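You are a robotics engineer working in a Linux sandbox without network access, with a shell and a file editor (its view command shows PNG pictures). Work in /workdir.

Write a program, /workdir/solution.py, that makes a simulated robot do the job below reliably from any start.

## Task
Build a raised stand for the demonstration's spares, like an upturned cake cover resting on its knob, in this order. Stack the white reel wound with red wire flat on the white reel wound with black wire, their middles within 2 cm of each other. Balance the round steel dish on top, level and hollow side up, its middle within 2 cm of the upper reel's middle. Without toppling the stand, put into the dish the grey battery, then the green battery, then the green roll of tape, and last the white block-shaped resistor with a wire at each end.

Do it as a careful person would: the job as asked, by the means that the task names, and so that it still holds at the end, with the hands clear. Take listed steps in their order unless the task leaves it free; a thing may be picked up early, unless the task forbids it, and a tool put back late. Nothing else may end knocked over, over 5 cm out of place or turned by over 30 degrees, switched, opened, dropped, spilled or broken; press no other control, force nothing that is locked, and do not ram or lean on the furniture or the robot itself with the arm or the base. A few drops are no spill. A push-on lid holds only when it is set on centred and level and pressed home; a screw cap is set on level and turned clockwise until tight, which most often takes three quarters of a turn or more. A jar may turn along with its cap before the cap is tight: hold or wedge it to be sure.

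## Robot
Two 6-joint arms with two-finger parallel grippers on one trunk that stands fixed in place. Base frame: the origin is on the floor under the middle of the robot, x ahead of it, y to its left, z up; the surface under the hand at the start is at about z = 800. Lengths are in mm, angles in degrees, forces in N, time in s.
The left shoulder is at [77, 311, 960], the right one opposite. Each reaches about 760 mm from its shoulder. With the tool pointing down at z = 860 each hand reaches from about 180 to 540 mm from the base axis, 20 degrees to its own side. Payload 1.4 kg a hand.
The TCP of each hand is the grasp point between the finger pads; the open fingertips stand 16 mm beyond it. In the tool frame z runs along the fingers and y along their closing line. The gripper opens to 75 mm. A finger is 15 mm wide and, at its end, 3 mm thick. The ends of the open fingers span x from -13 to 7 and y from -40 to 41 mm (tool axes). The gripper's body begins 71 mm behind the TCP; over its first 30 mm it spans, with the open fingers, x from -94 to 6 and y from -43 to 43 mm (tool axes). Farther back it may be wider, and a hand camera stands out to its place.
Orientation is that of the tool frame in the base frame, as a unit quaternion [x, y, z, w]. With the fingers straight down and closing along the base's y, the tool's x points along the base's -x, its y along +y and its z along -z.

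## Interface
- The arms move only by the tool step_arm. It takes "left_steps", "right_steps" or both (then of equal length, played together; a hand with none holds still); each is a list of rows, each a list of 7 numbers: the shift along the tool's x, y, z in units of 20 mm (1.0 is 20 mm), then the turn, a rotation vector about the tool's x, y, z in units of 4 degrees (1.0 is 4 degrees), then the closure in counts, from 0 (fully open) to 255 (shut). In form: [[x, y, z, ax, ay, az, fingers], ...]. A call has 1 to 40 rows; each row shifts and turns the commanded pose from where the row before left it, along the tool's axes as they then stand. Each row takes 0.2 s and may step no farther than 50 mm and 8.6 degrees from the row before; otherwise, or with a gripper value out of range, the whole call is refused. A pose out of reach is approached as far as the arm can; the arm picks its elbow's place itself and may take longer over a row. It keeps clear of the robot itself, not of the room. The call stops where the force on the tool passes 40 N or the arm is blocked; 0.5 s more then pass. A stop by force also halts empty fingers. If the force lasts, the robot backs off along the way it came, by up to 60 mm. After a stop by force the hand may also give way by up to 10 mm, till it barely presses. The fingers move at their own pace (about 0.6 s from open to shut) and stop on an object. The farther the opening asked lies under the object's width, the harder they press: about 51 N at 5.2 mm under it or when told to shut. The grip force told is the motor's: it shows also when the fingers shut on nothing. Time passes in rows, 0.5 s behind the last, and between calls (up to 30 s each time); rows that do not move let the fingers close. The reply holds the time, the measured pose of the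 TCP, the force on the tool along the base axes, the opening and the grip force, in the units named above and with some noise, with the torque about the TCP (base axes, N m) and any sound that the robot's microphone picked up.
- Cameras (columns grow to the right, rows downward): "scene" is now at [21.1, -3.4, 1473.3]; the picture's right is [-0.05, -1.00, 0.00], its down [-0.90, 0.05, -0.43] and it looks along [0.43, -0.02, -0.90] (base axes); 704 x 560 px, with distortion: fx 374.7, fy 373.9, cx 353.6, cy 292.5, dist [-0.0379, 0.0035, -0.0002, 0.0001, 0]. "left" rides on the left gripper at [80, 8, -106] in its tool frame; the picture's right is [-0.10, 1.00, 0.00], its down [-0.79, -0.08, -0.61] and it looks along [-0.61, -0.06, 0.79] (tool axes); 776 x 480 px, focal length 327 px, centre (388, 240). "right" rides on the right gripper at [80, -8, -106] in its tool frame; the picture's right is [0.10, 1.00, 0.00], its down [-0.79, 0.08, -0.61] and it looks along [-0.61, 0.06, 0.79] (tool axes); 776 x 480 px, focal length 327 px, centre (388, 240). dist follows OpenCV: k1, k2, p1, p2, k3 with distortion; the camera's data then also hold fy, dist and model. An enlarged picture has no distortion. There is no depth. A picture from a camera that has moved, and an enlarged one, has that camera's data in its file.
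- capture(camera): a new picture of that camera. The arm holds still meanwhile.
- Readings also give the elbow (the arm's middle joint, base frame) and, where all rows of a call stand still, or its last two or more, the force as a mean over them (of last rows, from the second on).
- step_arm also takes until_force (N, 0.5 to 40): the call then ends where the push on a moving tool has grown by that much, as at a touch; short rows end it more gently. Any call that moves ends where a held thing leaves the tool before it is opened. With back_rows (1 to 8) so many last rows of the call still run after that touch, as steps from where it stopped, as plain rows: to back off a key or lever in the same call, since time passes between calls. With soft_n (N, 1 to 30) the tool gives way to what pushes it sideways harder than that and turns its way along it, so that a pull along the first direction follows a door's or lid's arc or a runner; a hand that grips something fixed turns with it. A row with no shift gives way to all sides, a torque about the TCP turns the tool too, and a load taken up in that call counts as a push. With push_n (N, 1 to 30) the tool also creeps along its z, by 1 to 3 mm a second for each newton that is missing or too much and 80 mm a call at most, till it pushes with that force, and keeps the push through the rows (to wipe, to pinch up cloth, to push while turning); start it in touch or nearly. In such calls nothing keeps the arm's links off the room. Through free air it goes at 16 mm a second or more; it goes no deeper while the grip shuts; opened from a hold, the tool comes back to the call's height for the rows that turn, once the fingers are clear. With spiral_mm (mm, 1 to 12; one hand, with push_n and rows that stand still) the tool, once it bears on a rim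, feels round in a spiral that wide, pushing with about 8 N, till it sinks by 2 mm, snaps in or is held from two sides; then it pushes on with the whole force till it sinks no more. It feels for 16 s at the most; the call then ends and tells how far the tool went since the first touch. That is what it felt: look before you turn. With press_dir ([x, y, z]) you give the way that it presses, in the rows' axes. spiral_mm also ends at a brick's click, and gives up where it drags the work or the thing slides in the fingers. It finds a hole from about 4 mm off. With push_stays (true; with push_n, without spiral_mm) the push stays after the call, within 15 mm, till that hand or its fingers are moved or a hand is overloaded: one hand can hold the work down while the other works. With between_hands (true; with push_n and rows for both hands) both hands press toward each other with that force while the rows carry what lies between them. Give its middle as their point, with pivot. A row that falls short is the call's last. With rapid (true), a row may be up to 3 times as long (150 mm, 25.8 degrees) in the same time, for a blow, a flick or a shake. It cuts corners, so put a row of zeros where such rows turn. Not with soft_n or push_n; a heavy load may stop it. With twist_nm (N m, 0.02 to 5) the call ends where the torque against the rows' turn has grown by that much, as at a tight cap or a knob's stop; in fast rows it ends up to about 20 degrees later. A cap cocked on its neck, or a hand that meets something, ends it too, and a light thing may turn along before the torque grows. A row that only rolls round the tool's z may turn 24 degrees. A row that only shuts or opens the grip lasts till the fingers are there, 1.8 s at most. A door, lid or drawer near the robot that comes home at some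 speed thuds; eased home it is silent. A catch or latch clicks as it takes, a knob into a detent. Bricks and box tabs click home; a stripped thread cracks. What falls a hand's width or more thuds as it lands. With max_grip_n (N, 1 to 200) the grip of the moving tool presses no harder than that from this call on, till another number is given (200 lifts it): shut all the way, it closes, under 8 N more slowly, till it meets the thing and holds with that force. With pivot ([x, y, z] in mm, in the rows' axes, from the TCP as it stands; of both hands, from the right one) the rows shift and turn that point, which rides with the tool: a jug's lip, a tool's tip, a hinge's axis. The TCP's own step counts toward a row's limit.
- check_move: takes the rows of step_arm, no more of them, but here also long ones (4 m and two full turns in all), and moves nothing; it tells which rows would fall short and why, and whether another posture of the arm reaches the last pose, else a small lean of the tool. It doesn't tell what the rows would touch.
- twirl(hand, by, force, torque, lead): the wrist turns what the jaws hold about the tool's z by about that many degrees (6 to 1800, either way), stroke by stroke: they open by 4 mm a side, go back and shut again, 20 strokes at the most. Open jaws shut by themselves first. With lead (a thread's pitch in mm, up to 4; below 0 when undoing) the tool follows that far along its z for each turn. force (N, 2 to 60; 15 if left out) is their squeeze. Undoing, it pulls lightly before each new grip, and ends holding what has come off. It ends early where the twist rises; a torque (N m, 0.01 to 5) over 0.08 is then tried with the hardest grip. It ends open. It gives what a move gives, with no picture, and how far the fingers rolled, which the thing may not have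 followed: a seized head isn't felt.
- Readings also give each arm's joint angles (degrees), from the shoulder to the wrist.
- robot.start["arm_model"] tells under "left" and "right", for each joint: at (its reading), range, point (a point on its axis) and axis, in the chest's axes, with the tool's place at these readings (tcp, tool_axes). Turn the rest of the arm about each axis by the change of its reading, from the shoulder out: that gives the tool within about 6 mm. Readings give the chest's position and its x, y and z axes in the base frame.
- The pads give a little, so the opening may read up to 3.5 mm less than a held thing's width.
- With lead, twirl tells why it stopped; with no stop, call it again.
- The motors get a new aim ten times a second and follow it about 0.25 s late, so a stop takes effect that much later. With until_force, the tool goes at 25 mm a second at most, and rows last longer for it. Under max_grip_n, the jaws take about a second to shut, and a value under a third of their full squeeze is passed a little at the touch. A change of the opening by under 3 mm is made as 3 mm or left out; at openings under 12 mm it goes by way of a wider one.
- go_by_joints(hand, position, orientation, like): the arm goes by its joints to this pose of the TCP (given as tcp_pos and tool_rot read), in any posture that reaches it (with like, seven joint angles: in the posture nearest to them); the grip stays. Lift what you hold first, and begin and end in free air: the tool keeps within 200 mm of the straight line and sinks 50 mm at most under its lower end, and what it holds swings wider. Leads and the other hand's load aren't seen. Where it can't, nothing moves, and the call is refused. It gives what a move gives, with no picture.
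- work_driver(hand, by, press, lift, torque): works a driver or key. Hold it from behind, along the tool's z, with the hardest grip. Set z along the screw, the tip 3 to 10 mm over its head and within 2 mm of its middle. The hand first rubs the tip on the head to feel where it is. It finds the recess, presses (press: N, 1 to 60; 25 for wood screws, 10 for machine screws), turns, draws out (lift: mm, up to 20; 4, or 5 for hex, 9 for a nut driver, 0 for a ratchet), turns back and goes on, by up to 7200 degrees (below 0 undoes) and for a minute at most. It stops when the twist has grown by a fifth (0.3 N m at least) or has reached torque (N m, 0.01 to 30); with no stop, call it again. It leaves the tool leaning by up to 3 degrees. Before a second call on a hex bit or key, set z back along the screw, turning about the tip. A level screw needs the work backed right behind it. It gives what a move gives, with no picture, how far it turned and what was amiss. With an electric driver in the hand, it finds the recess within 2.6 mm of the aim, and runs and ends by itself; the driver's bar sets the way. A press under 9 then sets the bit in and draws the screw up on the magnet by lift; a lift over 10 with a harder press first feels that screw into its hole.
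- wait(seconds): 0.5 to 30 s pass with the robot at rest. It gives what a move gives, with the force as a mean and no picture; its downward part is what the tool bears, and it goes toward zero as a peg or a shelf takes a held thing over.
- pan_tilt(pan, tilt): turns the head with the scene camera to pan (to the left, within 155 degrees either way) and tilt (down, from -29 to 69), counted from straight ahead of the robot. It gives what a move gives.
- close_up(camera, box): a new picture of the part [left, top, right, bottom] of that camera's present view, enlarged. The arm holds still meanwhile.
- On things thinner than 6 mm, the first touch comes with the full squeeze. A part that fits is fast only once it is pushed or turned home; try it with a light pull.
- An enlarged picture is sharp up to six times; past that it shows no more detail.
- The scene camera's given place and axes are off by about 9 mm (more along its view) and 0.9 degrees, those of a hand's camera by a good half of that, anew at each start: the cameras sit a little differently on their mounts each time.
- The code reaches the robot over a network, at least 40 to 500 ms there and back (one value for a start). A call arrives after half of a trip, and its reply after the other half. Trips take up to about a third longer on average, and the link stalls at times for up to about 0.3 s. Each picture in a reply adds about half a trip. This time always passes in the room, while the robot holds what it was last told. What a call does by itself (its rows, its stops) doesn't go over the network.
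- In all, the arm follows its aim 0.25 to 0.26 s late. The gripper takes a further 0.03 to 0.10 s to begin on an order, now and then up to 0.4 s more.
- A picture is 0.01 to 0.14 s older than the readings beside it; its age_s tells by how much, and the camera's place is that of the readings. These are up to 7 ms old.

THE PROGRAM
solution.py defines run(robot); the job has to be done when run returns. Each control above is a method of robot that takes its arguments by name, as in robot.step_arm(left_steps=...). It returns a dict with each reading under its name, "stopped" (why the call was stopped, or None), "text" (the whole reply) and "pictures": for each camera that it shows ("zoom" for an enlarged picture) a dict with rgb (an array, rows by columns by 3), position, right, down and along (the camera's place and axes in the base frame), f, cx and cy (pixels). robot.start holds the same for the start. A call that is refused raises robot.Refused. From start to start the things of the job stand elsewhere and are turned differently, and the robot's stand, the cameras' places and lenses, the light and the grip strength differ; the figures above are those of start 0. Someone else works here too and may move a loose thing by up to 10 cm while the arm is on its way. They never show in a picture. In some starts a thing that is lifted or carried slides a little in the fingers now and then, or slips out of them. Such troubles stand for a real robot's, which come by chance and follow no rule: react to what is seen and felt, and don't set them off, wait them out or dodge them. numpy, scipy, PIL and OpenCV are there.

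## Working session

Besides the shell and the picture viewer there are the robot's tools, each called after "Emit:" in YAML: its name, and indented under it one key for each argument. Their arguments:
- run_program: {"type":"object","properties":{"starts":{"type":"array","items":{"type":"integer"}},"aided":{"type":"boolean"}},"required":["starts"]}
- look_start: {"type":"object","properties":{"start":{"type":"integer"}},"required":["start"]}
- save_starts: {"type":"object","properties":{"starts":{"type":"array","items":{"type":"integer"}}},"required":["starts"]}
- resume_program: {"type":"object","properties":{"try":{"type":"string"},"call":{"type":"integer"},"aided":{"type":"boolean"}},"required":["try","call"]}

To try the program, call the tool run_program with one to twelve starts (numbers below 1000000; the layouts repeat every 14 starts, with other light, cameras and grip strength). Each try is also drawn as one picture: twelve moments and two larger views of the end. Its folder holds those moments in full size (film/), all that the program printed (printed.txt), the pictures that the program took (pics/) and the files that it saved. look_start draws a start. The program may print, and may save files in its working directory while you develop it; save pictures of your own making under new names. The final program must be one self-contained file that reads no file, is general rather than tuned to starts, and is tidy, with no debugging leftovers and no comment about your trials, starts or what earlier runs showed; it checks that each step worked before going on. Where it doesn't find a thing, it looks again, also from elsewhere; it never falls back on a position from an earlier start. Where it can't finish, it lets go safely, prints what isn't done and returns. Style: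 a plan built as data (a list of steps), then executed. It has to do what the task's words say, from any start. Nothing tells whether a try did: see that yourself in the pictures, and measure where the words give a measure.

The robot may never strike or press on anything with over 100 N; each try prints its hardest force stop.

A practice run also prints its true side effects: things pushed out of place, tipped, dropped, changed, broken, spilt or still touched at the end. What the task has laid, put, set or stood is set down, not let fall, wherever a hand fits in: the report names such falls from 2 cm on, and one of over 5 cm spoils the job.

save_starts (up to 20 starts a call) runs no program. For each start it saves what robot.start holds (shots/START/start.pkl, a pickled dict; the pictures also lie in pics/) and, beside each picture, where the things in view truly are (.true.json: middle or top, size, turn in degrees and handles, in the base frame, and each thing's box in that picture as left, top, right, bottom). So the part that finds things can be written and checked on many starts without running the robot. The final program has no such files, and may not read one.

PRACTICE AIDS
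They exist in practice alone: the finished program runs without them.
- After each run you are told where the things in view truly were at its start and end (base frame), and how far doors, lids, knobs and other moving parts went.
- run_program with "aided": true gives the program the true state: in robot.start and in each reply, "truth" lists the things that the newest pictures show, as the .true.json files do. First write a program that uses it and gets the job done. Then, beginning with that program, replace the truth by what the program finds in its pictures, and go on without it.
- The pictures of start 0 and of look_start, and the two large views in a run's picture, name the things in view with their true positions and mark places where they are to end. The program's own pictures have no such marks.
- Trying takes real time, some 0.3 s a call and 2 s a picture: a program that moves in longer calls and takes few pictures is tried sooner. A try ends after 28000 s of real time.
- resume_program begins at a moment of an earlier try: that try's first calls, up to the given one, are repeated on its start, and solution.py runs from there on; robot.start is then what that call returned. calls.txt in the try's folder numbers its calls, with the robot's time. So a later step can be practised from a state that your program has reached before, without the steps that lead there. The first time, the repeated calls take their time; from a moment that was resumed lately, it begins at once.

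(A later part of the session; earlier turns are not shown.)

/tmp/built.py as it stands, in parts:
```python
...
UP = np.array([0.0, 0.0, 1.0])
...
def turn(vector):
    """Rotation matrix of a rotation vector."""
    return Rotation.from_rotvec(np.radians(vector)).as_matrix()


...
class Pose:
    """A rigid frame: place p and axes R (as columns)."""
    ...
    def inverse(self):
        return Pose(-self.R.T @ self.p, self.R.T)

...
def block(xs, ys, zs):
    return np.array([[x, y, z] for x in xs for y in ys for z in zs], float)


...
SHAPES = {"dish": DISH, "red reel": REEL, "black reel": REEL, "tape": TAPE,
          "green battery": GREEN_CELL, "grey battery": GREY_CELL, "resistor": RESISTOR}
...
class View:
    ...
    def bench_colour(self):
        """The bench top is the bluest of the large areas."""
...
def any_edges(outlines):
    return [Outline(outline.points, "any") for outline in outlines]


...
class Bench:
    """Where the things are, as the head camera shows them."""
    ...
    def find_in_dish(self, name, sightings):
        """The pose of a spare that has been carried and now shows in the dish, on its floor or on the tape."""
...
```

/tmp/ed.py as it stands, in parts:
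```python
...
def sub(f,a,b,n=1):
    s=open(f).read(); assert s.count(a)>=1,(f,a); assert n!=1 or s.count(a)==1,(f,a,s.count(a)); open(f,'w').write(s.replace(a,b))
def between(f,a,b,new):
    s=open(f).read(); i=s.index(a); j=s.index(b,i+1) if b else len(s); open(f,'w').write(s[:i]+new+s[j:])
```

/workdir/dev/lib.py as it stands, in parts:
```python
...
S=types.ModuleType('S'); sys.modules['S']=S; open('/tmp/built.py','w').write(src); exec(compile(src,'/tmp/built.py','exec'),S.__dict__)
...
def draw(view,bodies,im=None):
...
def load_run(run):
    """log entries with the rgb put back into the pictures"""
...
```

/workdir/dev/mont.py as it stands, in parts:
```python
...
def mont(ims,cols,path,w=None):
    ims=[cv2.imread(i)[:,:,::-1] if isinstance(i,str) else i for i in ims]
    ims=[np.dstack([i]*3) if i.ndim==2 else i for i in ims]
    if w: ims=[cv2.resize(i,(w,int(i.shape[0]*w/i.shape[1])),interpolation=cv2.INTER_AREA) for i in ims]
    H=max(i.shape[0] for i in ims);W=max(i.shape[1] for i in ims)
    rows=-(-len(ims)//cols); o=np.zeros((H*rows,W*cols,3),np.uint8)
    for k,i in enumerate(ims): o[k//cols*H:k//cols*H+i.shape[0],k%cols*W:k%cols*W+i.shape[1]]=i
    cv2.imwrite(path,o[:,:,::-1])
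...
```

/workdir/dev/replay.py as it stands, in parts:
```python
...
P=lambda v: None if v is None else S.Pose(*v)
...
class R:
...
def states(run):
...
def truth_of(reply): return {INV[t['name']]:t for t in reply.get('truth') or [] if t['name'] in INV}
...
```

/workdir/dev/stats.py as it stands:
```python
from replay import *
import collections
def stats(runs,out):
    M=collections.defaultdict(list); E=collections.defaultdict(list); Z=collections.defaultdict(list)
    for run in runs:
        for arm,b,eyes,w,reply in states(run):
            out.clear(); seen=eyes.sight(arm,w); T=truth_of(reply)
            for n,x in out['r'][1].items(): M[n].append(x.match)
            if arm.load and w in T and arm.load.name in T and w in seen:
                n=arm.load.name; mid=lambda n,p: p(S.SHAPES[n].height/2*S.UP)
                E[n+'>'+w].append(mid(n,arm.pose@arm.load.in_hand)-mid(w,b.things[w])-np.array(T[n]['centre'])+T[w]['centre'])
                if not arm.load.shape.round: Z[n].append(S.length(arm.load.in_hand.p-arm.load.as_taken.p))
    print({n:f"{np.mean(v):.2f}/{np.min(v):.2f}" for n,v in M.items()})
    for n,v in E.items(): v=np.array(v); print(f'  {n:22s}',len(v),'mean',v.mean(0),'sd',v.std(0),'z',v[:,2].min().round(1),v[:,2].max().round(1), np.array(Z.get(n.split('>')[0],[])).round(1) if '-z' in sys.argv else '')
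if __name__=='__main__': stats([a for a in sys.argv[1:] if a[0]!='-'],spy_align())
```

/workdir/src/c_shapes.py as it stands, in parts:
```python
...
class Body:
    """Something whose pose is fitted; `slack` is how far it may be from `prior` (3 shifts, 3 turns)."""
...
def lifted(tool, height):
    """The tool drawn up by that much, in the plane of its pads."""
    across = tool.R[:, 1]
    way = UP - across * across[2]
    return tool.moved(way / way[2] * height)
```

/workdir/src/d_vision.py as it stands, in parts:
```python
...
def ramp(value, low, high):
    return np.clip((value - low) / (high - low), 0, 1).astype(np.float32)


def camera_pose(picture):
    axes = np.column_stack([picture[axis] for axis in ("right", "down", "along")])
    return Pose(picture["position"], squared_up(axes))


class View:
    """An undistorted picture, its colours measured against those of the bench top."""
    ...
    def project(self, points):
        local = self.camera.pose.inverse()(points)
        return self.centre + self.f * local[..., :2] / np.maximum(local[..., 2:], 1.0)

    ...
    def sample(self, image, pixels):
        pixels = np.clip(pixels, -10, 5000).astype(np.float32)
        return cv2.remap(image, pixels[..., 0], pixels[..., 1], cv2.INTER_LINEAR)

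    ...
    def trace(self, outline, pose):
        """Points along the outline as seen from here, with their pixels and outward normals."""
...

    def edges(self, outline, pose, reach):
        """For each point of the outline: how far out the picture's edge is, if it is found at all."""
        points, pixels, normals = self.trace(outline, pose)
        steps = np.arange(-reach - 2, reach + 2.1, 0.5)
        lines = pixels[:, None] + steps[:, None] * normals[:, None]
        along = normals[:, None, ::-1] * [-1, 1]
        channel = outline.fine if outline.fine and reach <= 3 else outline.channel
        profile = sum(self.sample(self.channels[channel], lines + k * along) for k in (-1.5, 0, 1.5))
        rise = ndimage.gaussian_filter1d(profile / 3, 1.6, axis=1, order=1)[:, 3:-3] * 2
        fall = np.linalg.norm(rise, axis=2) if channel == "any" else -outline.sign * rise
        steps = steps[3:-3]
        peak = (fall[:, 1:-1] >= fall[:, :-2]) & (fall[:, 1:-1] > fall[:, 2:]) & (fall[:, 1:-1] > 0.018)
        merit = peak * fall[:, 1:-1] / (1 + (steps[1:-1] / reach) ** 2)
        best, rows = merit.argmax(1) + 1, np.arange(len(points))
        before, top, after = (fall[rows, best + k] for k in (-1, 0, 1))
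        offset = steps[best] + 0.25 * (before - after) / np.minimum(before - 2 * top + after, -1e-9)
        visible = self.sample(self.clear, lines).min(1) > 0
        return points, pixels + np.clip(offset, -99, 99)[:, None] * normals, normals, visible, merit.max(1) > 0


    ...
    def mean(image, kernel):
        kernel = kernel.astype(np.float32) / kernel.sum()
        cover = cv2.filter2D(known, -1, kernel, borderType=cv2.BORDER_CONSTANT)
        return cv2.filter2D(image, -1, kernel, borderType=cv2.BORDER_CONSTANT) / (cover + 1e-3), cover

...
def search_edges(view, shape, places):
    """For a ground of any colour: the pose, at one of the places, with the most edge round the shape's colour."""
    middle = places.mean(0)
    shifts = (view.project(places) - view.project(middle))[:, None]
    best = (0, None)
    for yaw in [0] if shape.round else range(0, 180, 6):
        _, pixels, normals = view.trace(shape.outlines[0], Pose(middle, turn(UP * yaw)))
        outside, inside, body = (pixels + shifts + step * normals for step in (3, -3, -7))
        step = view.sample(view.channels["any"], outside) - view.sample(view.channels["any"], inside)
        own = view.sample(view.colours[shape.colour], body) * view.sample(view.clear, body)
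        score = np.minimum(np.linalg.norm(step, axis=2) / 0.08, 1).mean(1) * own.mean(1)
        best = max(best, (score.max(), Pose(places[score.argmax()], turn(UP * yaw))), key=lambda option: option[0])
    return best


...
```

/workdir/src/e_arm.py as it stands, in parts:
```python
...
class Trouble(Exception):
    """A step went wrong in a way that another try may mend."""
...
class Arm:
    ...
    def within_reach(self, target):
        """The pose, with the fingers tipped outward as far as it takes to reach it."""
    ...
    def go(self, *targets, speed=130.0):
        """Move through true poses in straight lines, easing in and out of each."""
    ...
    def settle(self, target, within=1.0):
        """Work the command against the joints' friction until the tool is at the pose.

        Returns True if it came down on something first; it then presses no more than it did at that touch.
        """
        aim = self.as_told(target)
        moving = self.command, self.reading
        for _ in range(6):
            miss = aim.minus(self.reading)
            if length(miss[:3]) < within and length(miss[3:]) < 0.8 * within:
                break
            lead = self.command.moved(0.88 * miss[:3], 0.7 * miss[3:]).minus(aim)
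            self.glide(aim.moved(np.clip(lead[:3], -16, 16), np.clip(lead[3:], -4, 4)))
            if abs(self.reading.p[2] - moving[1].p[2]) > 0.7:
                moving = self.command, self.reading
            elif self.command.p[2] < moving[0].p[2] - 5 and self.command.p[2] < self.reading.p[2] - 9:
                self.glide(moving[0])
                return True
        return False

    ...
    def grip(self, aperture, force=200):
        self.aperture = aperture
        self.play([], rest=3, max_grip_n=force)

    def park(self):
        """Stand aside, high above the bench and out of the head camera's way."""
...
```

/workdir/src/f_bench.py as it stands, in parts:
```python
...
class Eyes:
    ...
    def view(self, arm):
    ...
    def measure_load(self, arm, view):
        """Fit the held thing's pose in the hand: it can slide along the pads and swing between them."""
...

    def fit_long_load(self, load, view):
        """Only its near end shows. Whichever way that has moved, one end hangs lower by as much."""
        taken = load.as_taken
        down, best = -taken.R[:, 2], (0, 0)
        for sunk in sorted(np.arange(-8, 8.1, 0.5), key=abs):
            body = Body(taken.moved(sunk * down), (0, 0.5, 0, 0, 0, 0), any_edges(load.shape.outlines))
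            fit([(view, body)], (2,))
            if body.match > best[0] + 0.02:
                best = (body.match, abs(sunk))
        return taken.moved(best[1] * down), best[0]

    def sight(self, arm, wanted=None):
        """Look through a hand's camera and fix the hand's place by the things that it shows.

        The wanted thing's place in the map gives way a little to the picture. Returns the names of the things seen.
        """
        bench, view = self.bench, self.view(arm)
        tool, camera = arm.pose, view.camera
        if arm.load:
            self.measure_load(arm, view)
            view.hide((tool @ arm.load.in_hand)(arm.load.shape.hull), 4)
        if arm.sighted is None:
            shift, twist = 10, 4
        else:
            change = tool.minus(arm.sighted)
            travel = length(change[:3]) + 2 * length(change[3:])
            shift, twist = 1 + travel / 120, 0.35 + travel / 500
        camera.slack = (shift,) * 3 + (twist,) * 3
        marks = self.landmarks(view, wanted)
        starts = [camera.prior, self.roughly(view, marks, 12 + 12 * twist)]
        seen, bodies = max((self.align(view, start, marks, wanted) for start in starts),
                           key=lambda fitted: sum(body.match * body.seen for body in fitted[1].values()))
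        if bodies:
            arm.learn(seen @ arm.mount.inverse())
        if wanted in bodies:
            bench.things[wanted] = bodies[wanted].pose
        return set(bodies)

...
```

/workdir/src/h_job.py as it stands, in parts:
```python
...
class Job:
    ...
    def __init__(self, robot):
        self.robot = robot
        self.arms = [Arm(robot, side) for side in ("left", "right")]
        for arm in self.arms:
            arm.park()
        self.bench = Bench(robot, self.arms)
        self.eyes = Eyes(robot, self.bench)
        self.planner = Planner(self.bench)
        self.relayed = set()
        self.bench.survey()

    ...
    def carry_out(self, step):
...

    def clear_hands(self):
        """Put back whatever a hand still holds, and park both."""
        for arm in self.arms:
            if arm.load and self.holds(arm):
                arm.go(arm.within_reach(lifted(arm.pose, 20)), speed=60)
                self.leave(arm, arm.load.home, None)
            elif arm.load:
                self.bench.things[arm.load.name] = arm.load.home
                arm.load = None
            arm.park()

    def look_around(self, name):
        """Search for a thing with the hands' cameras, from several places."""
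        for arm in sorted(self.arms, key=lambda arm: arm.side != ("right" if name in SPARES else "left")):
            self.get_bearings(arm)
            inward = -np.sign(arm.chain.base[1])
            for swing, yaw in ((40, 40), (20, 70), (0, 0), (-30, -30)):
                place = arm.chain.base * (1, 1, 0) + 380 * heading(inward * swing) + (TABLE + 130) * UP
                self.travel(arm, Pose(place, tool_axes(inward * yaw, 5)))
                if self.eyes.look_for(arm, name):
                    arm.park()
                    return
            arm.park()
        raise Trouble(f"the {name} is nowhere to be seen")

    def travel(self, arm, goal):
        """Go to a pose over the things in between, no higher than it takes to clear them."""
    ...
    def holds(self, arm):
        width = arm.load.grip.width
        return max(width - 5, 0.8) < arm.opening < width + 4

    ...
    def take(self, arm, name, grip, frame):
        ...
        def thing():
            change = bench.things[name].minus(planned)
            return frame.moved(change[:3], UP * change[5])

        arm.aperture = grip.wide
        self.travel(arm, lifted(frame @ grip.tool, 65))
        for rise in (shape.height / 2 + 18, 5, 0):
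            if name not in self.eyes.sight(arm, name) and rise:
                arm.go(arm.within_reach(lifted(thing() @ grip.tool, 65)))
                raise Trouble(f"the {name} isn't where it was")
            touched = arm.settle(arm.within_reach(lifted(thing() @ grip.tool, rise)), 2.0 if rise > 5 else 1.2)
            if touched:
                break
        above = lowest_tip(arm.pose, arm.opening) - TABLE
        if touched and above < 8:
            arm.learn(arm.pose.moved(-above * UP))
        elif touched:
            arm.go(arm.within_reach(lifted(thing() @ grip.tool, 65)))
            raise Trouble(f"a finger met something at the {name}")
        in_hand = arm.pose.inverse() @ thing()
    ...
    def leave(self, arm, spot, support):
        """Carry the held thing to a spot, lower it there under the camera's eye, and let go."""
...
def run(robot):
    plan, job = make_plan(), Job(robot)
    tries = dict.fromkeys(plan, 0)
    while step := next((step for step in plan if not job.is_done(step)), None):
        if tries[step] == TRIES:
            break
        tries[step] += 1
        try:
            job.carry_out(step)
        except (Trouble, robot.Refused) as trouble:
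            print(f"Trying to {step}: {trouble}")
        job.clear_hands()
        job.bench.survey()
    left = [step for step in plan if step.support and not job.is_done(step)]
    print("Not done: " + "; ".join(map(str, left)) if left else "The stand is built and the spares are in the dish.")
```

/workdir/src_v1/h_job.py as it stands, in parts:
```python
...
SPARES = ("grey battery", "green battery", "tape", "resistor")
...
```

View /tmp/m1.png

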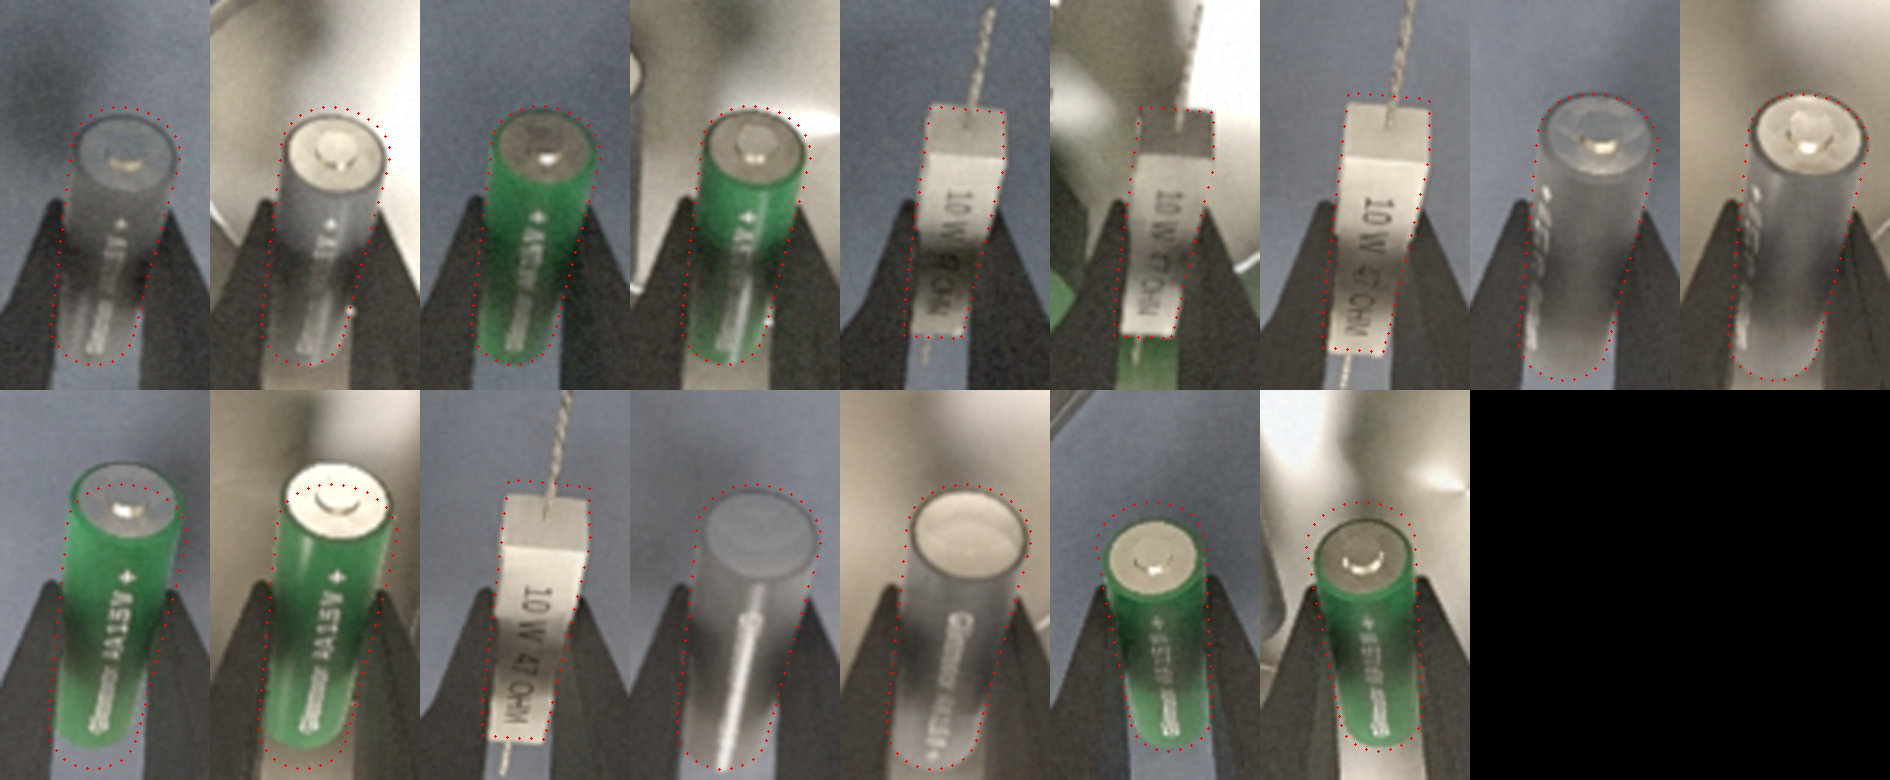

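```bash
cd /workdir && cat > /tmp/e8.py <<'E'
from ed import *
f='src/f_bench.py'
between(f,'    def fit_long_load(','    def sight(','''    def fit_long_load(self, load, view):
        """Only its ends tell where it is. A swing is hard to make out, so it counts as the sinking of an end."""
        taken, shape, best = load.as_taken, load.shape, (0, load.in_hand)
        points, _, normals = view.trace(shape.outlines[0], taken)
        middle = taken(shape.height / 2 * UP)
        slides = block(np.arange(-8, 8.1, 0.5), (0,), np.arange(-8, 4.1, 0.5))
        for swing in (0, -8, 8, -16, 16, -26, 26):
            swung = (points - middle) @ turn((0, swing, 0)).T + middle
            contrast = view.contrast(view.project(swung + (slides @ taken.R.T)[:, None]), normals, 1.2)
            score = contrast.mean(1) - 0.008 * np.linalg.norm(slides, axis=1) - 0.004 * abs(swing)
            if score.max() > best[0]:
                sunk = shape.half[0] * abs(np.sin(np.radians(swing)))
                best = (score.max(), taken @ Pose(slides[score.argmax()] - sunk * UP))
        return best[::-1]

''')
f='src/d_vision.py'
sub(f,'''    def edges(self''','''    def contrast(self, pixels, normals, step):
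        """How plainly the colour changes across these pixels, from 0 to 1."""
        outside, inside = (self.sample(self.channels["any"], pixels + k * normals) for k in (step, -step))
        return np.tanh(np.linalg.norm(outside - inside, axis=2) / 0.07)

    def edges(self''')
between(f,'        outside, inside, body = (pixels','        best = max(best, (score.max()','''        own = view.sample(view.colours[shape.colour], pixels + shifts - 7 * normals)
        score = view.contrast(pixels + shifts, normals, 3).mean(1) * own.mean(1)
''')
E
./py /tmp/e8.py; cat > /tmp/t6.py <<'E'
from replay import *
for run in sys.argv[1:]:
    o={}
    for arm,b,eyes,w,reply in states(run):
        if not arm.load or arm.load.shape.round: continue
        v=eyes.view(arm); m=eyes.measure_load(arm,v); d=(arm.load.as_taken.inverse()@arm.load.in_hand).p
        o.setdefault(arm.load.name,[]).append(f"({m:.2f} {d[0]:.1f} {d[2]:.1f})")
    for n in o: print(run[-6:],n,*o[n])
E
./py /tmp/t6.py runs/009_start{0,2,3}; ./py dev/stats.py runs/009_start{0,2,3}
```

```text
start0 grey battery (0.78 2.0 -1.0) (0.81 -0.5 1.5) (0.86 1.0 0.5) (0.87 -0.5 1.0) (0.85 0.0 0.5)
start0 green battery (0.87 0.0 0.0) (0.90 0.0 0.0) (0.89 0.0 0.0) (0.86 0.0 0.0) (0.86 0.5 0.0)
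start0 resistor (0.89 -0.5 -0.5) (0.83 -0.5 0.0) (0.85 -0.5 0.0) (0.87 -1.0 0.0) (0.79 -0.5 0.0)
start2 resistor (0.85 0.5 0.5) (0.85 -0.0 1.0) (0.87 1.0 0.5) (0.84 0.0 1.5) (0.84 1.5 0.5) (0.84 1.5 0.0) (0.78 2.5 -0.5) (0.77 2.0 0.0) (0.78 1.0 1.0)
start2 grey battery (0.77 1.0 -0.5) (0.75 0.5 0.0) (0.81 -0.5 0.0) (0.81 0.5 0.0) (0.80 0.5 0.0)
start2 green battery (0.82 1.0 -4.0) (0.81 0.5 -3.5) (0.84 0.0 -3.5) (0.83 0.5 -3.5) (0.82 0.5 -3.5)
start3 grey battery (0.68 1.0 1.0) (0.79 2.0 0.0) (0.82 0.5 1.0) (0.77 0.0 0.0) (0.83 0.5 0.0)
start3 green battery (0.85 8.0 -3.5) (0.88 6.5 -3.0) (0.88 7.5 -4.0) (0.90 6.5 -3.0) (0.89 6.5 -3.0)
{'dish': '0.93/0.75', 'red reel': '0.86/0.54', 'black reel': '0.92/0.82', 'tape': '0.99/0.94', 'resistor': '0.96/0.73', 'grey battery': '0.88/0.56', 'green battery': '0.94/0.71'}
  red reel>black reel    9 mean [-1.25  0.96  0.74] sd [0.64 0.47 0.56] z 0.0 1.6 
  grey battery>dish      12 mean [-0.13  0.41 -1.04] sd [0.81 1.22 0.58] z -1.8 0.6 
  green battery>dish     12 mean [-0.55 -0.61  0.04] sd [0.73 0.87 0.62] z -1.3 0.9 
  tape>dish              12 mean [-0.01 -0.04 -0.54] sd [0.56 0.46 0.32] z -1.0 0.0 
  resistor>dish          8 mean [-0.13  0.94 -1.02] sd [0.51 0.32 0.57] z -1.5 0.1 
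```

```bash
cd /workdir && for s in 0 2; do echo == $s; grep -v "^ *$" runs/009_start$s/printed.txt | grep "settle\|Trying\|SOUND\|STOP\|grip\|map\|MISS" | cut -c1-150 | head -60; done;  grep -v "^ *$" runs/009_start3/printed.txt | sed -n '/CHOOSE (.green/,/SURVEY/p' | cut -c1-220
```

```text
== 0
[16 10s]   map dish [436.7 126.4 821. ] yaw 0 tilt 0.0 | true [430.0, 130.0, 821.0] tilt 0 yaw -90.0
[16 10s]   map red reel [485.1 260.1 812. ] yaw 0 tilt 0.0 | true [477.0, 265.0, 812.0] tilt 0 yaw -150.0
[16 10s]   map black reel [458.7   3.4 812. ] yaw 0 tilt 0.0 | true [454.0, 7.0, 812.0] tilt 0 yaw 18.0
[16 10s]   map tape [ 509.8 -129.7  809.5] yaw 0 tilt 0.0 | true [507.0, -126.0, 809.0] tilt 0 yaw -50.0
[16 10s]   map green battery [ 336.3 -315.1  807. ] yaw 135 tilt 0.0 | true [335.0, -314.0, 807.0] tilt 0 yaw 136.0
[16 10s]   map grey battery [ 546.  -269.2  807. ] yaw 89 tilt 0.0 | true [545.0, -266.0, 807.0] tilt 0 yaw -90.0
[16 10s]   map resistor [ 361.7 -189.6  804.5] yaw 168 tilt 0.0 | true [359.0, -188.0, 804.0] tilt 0 yaw -11.0
[30 39s]   grip left (0,) 52.4 moved [-1.1 -0.5 -2.3] | true [477.0, 266.0, 812.0] tilt 0 yaw -150.0
[50 66s]   grip left (72,) 72.4 moved [-0.  -0.1 -0. ] | true [455.0, 5.0, 836.0] tilt 0 yaw -167.0
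[63 75s]   map red reel [459.8   1.2 836. ] yaw 0 tilt 0.0 | true [455.0, 5.0, 836.0] tilt 0 yaw -167.0
[80 99s]   grip left (0,) 2.7 moved [ 1.4 -2.8  1.4] | true [428.0, 129.0, 822.0] tilt 1 yaw -93.0
[95 115s]   settle  [-1.3  0.1 10.9] -> [-0.6  0.2 -4.1  0.1  0.  -0. ] lead [ 5.1 -5.6 20.1]
[100 120s]   grip left (32,) 31.6 moved [ 0.3 -3.5  2.1] | true [457.0, 4.0, 869.0] tilt 0 yaw -103.0
[112 129s]   map dish [461.4   0.7 869. ] yaw 0 tilt 0.0 | true [457.0, 4.0, 869.0] tilt 0 yaw -103.0
[125 153s]   grip right (0,) 12.9 moved [ 0.8  0.5 -1.5] | true [546.0, -266.0, 807.0] tilt 1 yaw -90.0
[142 174s]   grip right (20,) 20.1 moved [-0.1  0.2 -0. ] | true [468.0, -34.0, 869.0] tilt 4 yaw -173.0
[153 182s]   map grey battery [467.8 -38.3 869. ] yaw 7 tilt 0.0 | true [468.0, -34.0, 869.0] tilt 4 yaw -173.0
[168 205s]   grip right (0,) 12.9 moved [-0.4 -0.4 -0.4] | true [336.0, -314.0, 807.0] tilt 1 yaw 136.0
[189 230s]   grip right (20,) 19.7 moved [ 0.1 -0.3  0. ] | true [466.0, -13.0, 869.0] tilt 10 yaw -172.0
[199 239s]   map green battery [470.9 -16.5 869. ] yaw 7 tilt 0.0 | true [466.0, -13.0, 869.0] tilt 10 yaw -172.0
[199 239s]   map grey battery [480.9 -36.8 869. ] yaw 7 tilt 0.0 | true [468.0, -34.0, 869.0] tilt 4 yaw -173.0
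[209 258s]   grip right (0,) 59.8 moved [ 0.5  1.9 -1.2] | true [507.0, -124.0, 810.0] tilt 0 yaw -51.0
[219 271s]   settle  [-0.7 -0.7 24.5] -> [-1.3 -1.4 -3.2 -0.3  0.5 -0.1] lead [0.2 2.7 9. ]
[232 284s]   grip right (68,) 67.7 moved [ 0.1 -0.2  0. ] | true [460.0, 29.0, 871.0] tilt 0 yaw -65.0
[241 294s]   map tape [464.1  25.5 871.5] yaw 0 tilt 0.0 | true [460.0, 29.0, 871.0] tilt 0 yaw -65.0
[241 294s]   map grey battery [467.7 -38.3 869. ] yaw 7 tilt 0.0 | true [468.0, -34.0, 869.0] tilt 4 yaw -173.0
[252 312s]   grip right (0,) 8.8 moved [ 1.3  0.4 -0.2] | true [359.0, -188.0, 805.0] tilt 0 yaw -11.0
[266 331s]   grip right (16,) 16.0 moved [-0.1 -1.2 -1.5] | true [422.0, -2.0, 866.0] tilt 0 yaw 98.0
[274 343s]   map resistor [426.3  -5.4 866.5] yaw 97 tilt 0.0 | true [422.0, -2.0, 866.0] tilt 0 yaw 98.0
== 2
[16 10s]   map dish [419.6 119.8 821. ] yaw 0 tilt 0.0 | true [415.0, 126.0, 821.0] tilt 0 yaw -4.0
[16 10s]   map red reel [420.4 327.3 812. ] yaw 0 tilt 0.0 | true [416.0, 335.0, 812.0] tilt 0 yaw 19.0
[16 10s]   map black reel [402.4  -9.6 812. ] yaw 0 tilt 0.0 | true [398.0, -4.0, 812.0] tilt 0 yaw 152.0
[16 10s]   map tape [ 467.2 -143.   809.5] yaw 0 tilt 0.0 | true [463.0, -138.0, 809.0] tilt 0 yaw -168.0
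[16 10s]   map green battery [ 501.1 -326.1  807. ] yaw 105 tilt 0.0 | true [497.0, -321.0, 807.0] tilt 0 yaw 104.0
[16 10s]   map grey battery [ 411.4 -320.7  807. ] yaw 117 tilt 0.0 | true [407.0, -316.0, 807.0] tilt 0 yaw 118.0
[16 10s]   map resistor [ 337.6 -105.   804.5] yaw 19 tilt 0.0 | true [333.0, -100.0, 804.0] tilt 0 yaw 19.0
[28 37s]   grip left (0,) 52.4 moved [-0.1 -0.4 -1. ] | true [416.0, 336.0, 812.0] tilt 0 yaw 19.0
[40 55s]   grip left (72,) 72.4 moved [-0.4  0.1 -0.4] | true [398.0, -6.0, 836.0] tilt 0 yaw -28.0
[53 65s]   map red reel [402.1 -11.9 836. ] yaw 0 tilt 0.0 | true [398.0, -6.0, 836.0] tilt 0 yaw -28.0
[65 88s]   grip right (0,) 9.2 moved [-0.  -0.4 -1. ] | true [333.0, -100.0, 805.0] tilt 1 yaw 18.0
[77 104s]   grip right (16,) 16.0 moved [-0.8 -0.  -1.3] | true [360.0, -193.0, 804.0] tilt 0 yaw 21.0
[90 112s]   map resistor [ 364.6 -197.3  804.5] yaw 20 tilt 0.0 | true [360.0, -193.0, 804.0] tilt 0 yaw 21.0
[104 137s]   grip left (0,) 4.8 moved [3.  0.7 0.1] | true [413.0, 130.0, 823.0] tilt 3 yaw 2.0
[124 160s]   grip left (32,) 31.6 moved [4.  1.1 1.6] | true [399.0, -7.0, 869.0] tilt 0 yaw -18.0
[136 170s]   map dish [403.3 -12.6 869. ] yaw 0 tilt 0.0 | true [399.0, -7.0, 869.0] tilt 0 yaw -18.0
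Trying to put the grey battery into the dish: the grey battery isn't where it was
[150 184s]   map grey battery [ 376.6 -359.2  807. ] yaw 114 tilt 0.0 | true [372.0, -355.0, 807.0] tilt 52 yaw 115.0
[160 205s]   grip right (0,) 12.9 moved [-0.3 -0.2 -0.1] | true [372.0, -355.0, 807.0] tilt 51 yaw 115.0
[174 225s]   grip right (20,) 19.7 moved [ 0.3 -0.4 -0.1] | true [364.0, 12.0, 869.0] tilt 40 yaw -110.0
[185 235s]   map grey battery [360.9   8.5 869. ] yaw 70 tilt 0.0 | true [364.0, 12.0, 869.0] tilt 40 yaw -110.0
[204 262s]   grip right (0,) 12.9 moved [ 3.  -0.7  2.4] | true [500.0, -321.0, 807.0] tilt 5 yaw 104.0
[220 285s]   grip right (20,) 20.1 moved [ 0.5 -0.1 -0.1] | true [383.0, 6.0, 869.0] tilt 27 yaw -109.0
[230 296s]   map green battery [386.7   0.8 869. ] yaw 71 tilt 0.0 | true [383.0, 6.0, 869.0] tilt 27 yaw -109.0
[230 296s]   map grey battery [368.1   7.1 869. ] yaw 70 tilt 0.0 | true [364.0, 12.0, 869.0] tilt 40 yaw -110.0
[249 324s]   grip right (0,) 60.2 moved [-0.8 -0.9  0.5] | true [462.0, -138.0, 810.0] tilt 0 yaw -168.0
[265 342s]   grip right (68,) 68.0 moved [0.3 0.4 0.5] | true [423.0, -9.0, 871.0] tilt 0 yaw 166.0
[274 351s]   map tape [426.9 -14.9 871.5] yaw 0 tilt 0.0 | true [423.0, -9.0, 871.0] tilt 0 yaw 166.0
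[289 374s]   grip right (0,) 8.8 moved [-1.  -0.4 -0.8] | true [360.0, -193.0, 805.0] tilt 0 yaw 19.0
[304 391s]   grip right (16,) 16.0 moved [-0.9 -0.6 -2.4] | true [390.0, -40.0, 866.0] tilt 0 yaw -22.0
[312 399s]   map grey battery [371.5   6.2 869. ] yaw 72 tilt 0.0 | true [364.0, 12.0, 869.0] tilt 40 yaw -110.0
[312 399s]   map resistor [393.3 -46.4 866.5] yaw 161 tilt 0.0 | true [389.0, -42.0, 866.0] tilt 0 yaw -19.0
[190 241s] CHOOSE ('green battery', 'dish') ('left', 'yaw -50 lean 22 side -0', 'room 22') 1.0s
[192 251s]   sight left green battery fix [ 4.4 10.2 -5.4  1.7 -0.5  1. ] [green:0.9 resis:1.0]
[195 255s]   sight left green battery fix [ 1.3  1.6  0.3  0.2 -0.2  0.3] [green:0.8 resis:1.0]
[201 263s]   settle  [ 1.8  1.3 21.3] -> [-1.2  1.1 -1.5  0.3  0.3 -0.1] lead [-1.6  0.3 -0.8]
[202 263s]   sight left green battery fix [ 0.7  0.7  0.6 -0.1 -0.   0.2] [green:0.7 resis:1.0]
[209 272s]   grip left (0,) 12.8 moved [-0.8  1.1 -1.3] | true [329.0, -122.0, 807.0] tilt 1 yaw 130.0
[211 274s]   sight left None fix [-0.9 -0.4 -0.7 -0.   0.2 -0.1] [resis:1.0] load 0.56 d[1.3 0.  3.2 0.  0.  0. ] at [ 341.3 -107.1  819.3] tilt 1.9 | true [327.0, -120.0, 824.0] tilt 2 yaw 130.0
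[211 274s] LEAVE green battery dish [-18.3  -1.5  21. ] yaw -108 lean 22 side -0 wall 32 room 0
[213 280s]   sight left dish fix [ 2.1 -7.9  4.9 -1.6 -0.9  0.2] [dish:0.9 !resis] load 0.81 d[0.4 0.  0.9 0.  0.  0. ] at [432.4  33.1 937.7] tilt 1.6 | true [418.0, 14.0, 939.0] tilt 2 yaw 71.0 RELERR [ 2.   5.7 -1.3]
[217 284s]   sight left dish fix [-0.4  0.  -1.3  0.1  0.2 -0. ] [dish:0.7 !resis] load 0.75 d[-0.4  0.  -0.9  0.   0.   0. ] at [431.   43.8 907.6] tilt 0.2 | true [417.0, 26.0, 908.0] tilt 1 yaw 70.0 RELERR [ 1.5  4.2 
[220 287s]   sight left dish fix [-0.   0.2 -0.1 -0.3 -0.2 -0.1] [dish:0.7 !resis] load 0.75 d[0. 0. 0. 0. 0. 0.] at [430.4  45.  888.5] tilt 0.1 | true [416.0, 28.0, 890.0] tilt 1 yaw 70.0 RELERR [ 1.6  4.4 -1.5]
[227 294s]   sight left dish fix [ 0.5  0.3  1.3 -0.2 -0.1  0.1] [dish:0.7 !resis] load 0.60 d[1.7 0.  4.2 0.  0.  0. ] at [432.   43.6 874.9] tilt 0.1 | true [418.0, 28.0, 881.0] tilt 2 yaw 70.0 RELERR [ 1.8  4.1 -6.1]
[230 298s]   grip left (20,) 19.8 moved [ 0.1  0.1 -0.1] | true [417.0, 26.0, 869.0] tilt 7 yaw 70.0
[240 310s] SURVEY 2.1s
```

```bash
cd /workdir && cat > /tmp/e9.py <<'E'
from ed import *
f='src/d_vision.py'
sub(f,'.mean(1) * own.mean(1)','.mean(1) * ramp(own.mean(1), 0.1, 0.5)')
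f='src/e_arm.py'
sub(f,'np.clip(lead[:3], -16, 16)','np.clip(lead[:3], -16, (16, 16, 28))')
f='src/h_job.py'
between(f,'    def clear_hands(','    def look_around(','''    def clear_hands(self):
        """Put back whatever a hand still holds, and park both."""
        for arm in self.arms:
            for _ in range(3):
                if self.attempt(f"clear the {arm.side} hand", self.clear_hand, arm):
                    break

    def clear_hand(self, arm):
        if arm.load and self.holds(arm):
            arm.go(arm.within_reach(lifted(arm.pose, 20)), speed=60)
            self.leave(arm, arm.load.home, None)
        elif arm.load:
            self.bench.things[arm.load.name] = arm.load.home
            arm.load = None
        arm.park()

    def attempt(self, aim, action, *arguments):
        """Returns whether the action went through."""
        try:
            action(*arguments)
        except (Trouble, self.robot.Refused) as trouble:
            print(f"Trying to {aim}: {trouble}")
            return False
        return True

''')
sub(f,'''        for arm in self.arms:
            arm.park()
        self.bench = Bench''','''        self.clear_hands()
        self.bench = Bench''')
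sub(f,'''        try:
            job.carry_out(step)
        except (Trouble, robot.Refused) as trouble:
            print(f"Trying to {step}: {trouble}")
''','''        job.attempt(step, job.carry_out, step)
''')
sub(f,'''                arm.go(arm.within_reach(lifted(thing() @ grip.tool, 65)))
                raise Trouble(f"the {name} isn't where it was")''','''                arm.go(arm.within_reach(lifted(thing() @ grip.tool, 65)))
                if name in SPARES:
                    del bench.things[name]
                raise Trouble(f"the {name} isn't where it was")''')
E
./py /tmp/e9.py; cat > dev/surveys.py <<'E'
"""replay the in-dish search of the logged surveys"""
from replay import *
ims=[]
for run in [a for a in sys.argv[1:]]:
    L=load_run(run); T={}; o=[]
    for i,(c,a,r) in enumerate(L):
        if c!='map':
            if c!='state': T.update(truth_of(r))
            continue
        th={n:P(v) for n,v in r['things'].items()}
        if 'dish' not in th or th['dish'].p[2]<840: continue
        he=P(r['head_error']); j=i-1
        while L[j-1][0]=='close_up': j-=1
        p=L[j+3][2]['pictures']['zoom']; v=S.View(p,S.Body(S.camera_pose(p)@he))
        b=S.Bench.__new__(S.Bench); b.things={'dish':th['dish']}; b.carried=set(S.SPARES); bodies=[]; line=[]
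        for n in S.SHAPES:
            pose=b.find_in_dish(n,{'dish':(v,None)})
            if n not in S.SPARES: continue
            real=n in T and T[n]['centre'][2]>850
            if pose: b.things[n]=pose; bodies.append(S.Body(pose,outlines=S.any_edges(S.SHAPES[n].outlines)))
            if pose and real: line.append(f"{n[:5]} {(pose.p-th['dish'].p-T[n]['centre']+T['dish']['centre'])[:2].round(0)}")
            elif pose: line.append(f"{n[:5]} FALSE")
            elif real: line.append(f"{n[:5]} MISSED")
        if line and line not in o: o.append(line)
    if o: ims.append(draw(v,bodies)[60:480,120:590])
    print(run[5:],' | '.join(' '.join(l) for l in o))
if ims: mont(ims,4,'/tmp/m1.png')
E
./py dev/surveys.py runs/009_start{0,2,3}
```

```text
009_start0 grey  [ 1. -1.] | green [-1. -0.] grey  [ 1. -0.] | tape [-0. -0.] green [ 0. -0.] grey  [ 1. -0.] | tape [-0. -0.] green [ 0. -0.] grey  [-49.  33.] resis MISSED
009_start2 grey  MISSED | green [-1.  0.] grey  MISSED | tape [-0. -0.] green [-1.  0.] grey  MISSED | tape [-0. -0.] green [-0.  0.] grey  MISSED resis [-0.  1.]
009_start3 grey  MISSED | green [-2. -2.] grey  MISSED | tape [-1. -0.] green MISSED grey  MISSED | tape [-1. -0.] green [-2. -2.] grey  MISSED resis FALSE | tape [-1. -0.] green [-2. -2.] grey  MISSED
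```

View /tmp/m1.png

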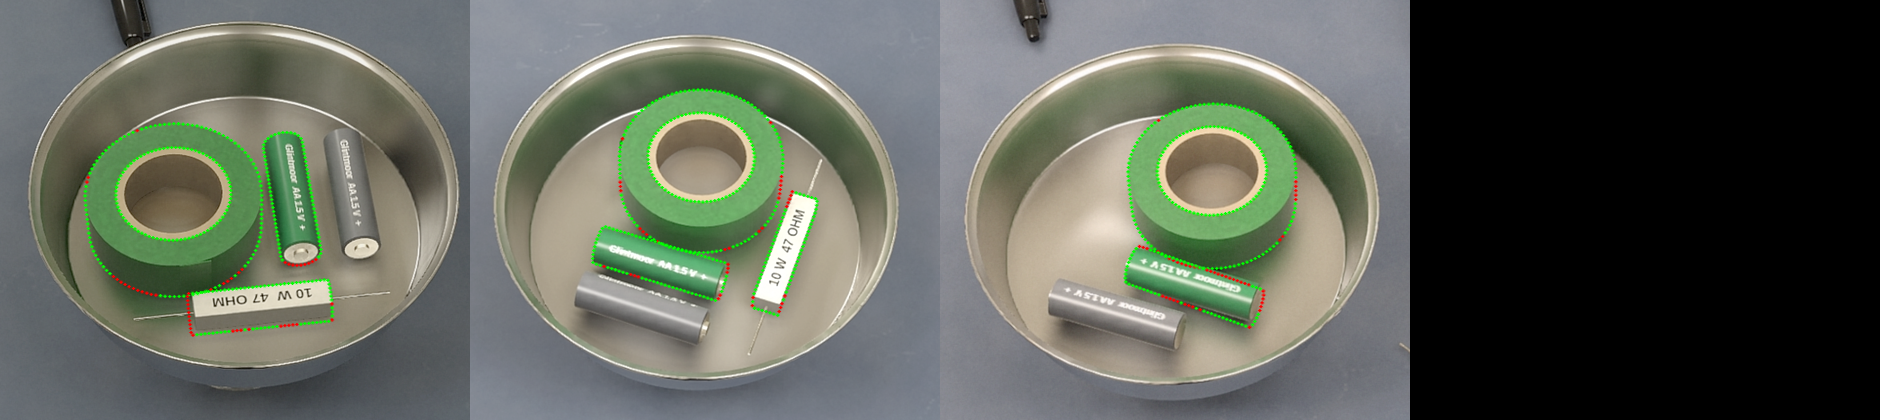

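```bash
cd /workdir && cat > /tmp/t7.py <<'E'
from replay import *
ims=[]
for run in ['runs/009_start0','runs/009_start2','runs/009_start3']:
    L=load_run(run); i=max(k for k,e in enumerate(L) if e[0]=='map'); r=L[i][2]
    j=i-1
    while L[j-1][0]=='close_up': j-=1
    p=L[j+3][2]['pictures']['zoom']; v=S.View(p,S.Body(S.camera_pose(p)@P(r['head_error'])))
    q=cv2.GaussianBlur(v.rgb,(0,0),1.2)/v.bench_colour(); R,G,B=cv2.split(q); br=q.mean(2)
    g=lambda x,a,b: np.clip((x-a)/(b-a)*255,0,255).astype(np.uint8)[60:480,120:590]
    ims+=[p['rgb'][60:480,120:590],g((R-B)/(br+.1),0,.6),g((G-(R+B)/2)/(br+.1),-.1,.2),g(br,0,3)]
    print(v.bench_colour())
mont(ims,4,'/tmp/m1.png')
E
./py /tmp/t7.py
```

```text
[70.64 76.32 81.76]
[100.48 107.28 119.12]
[105.76 108.4  117.92]
```

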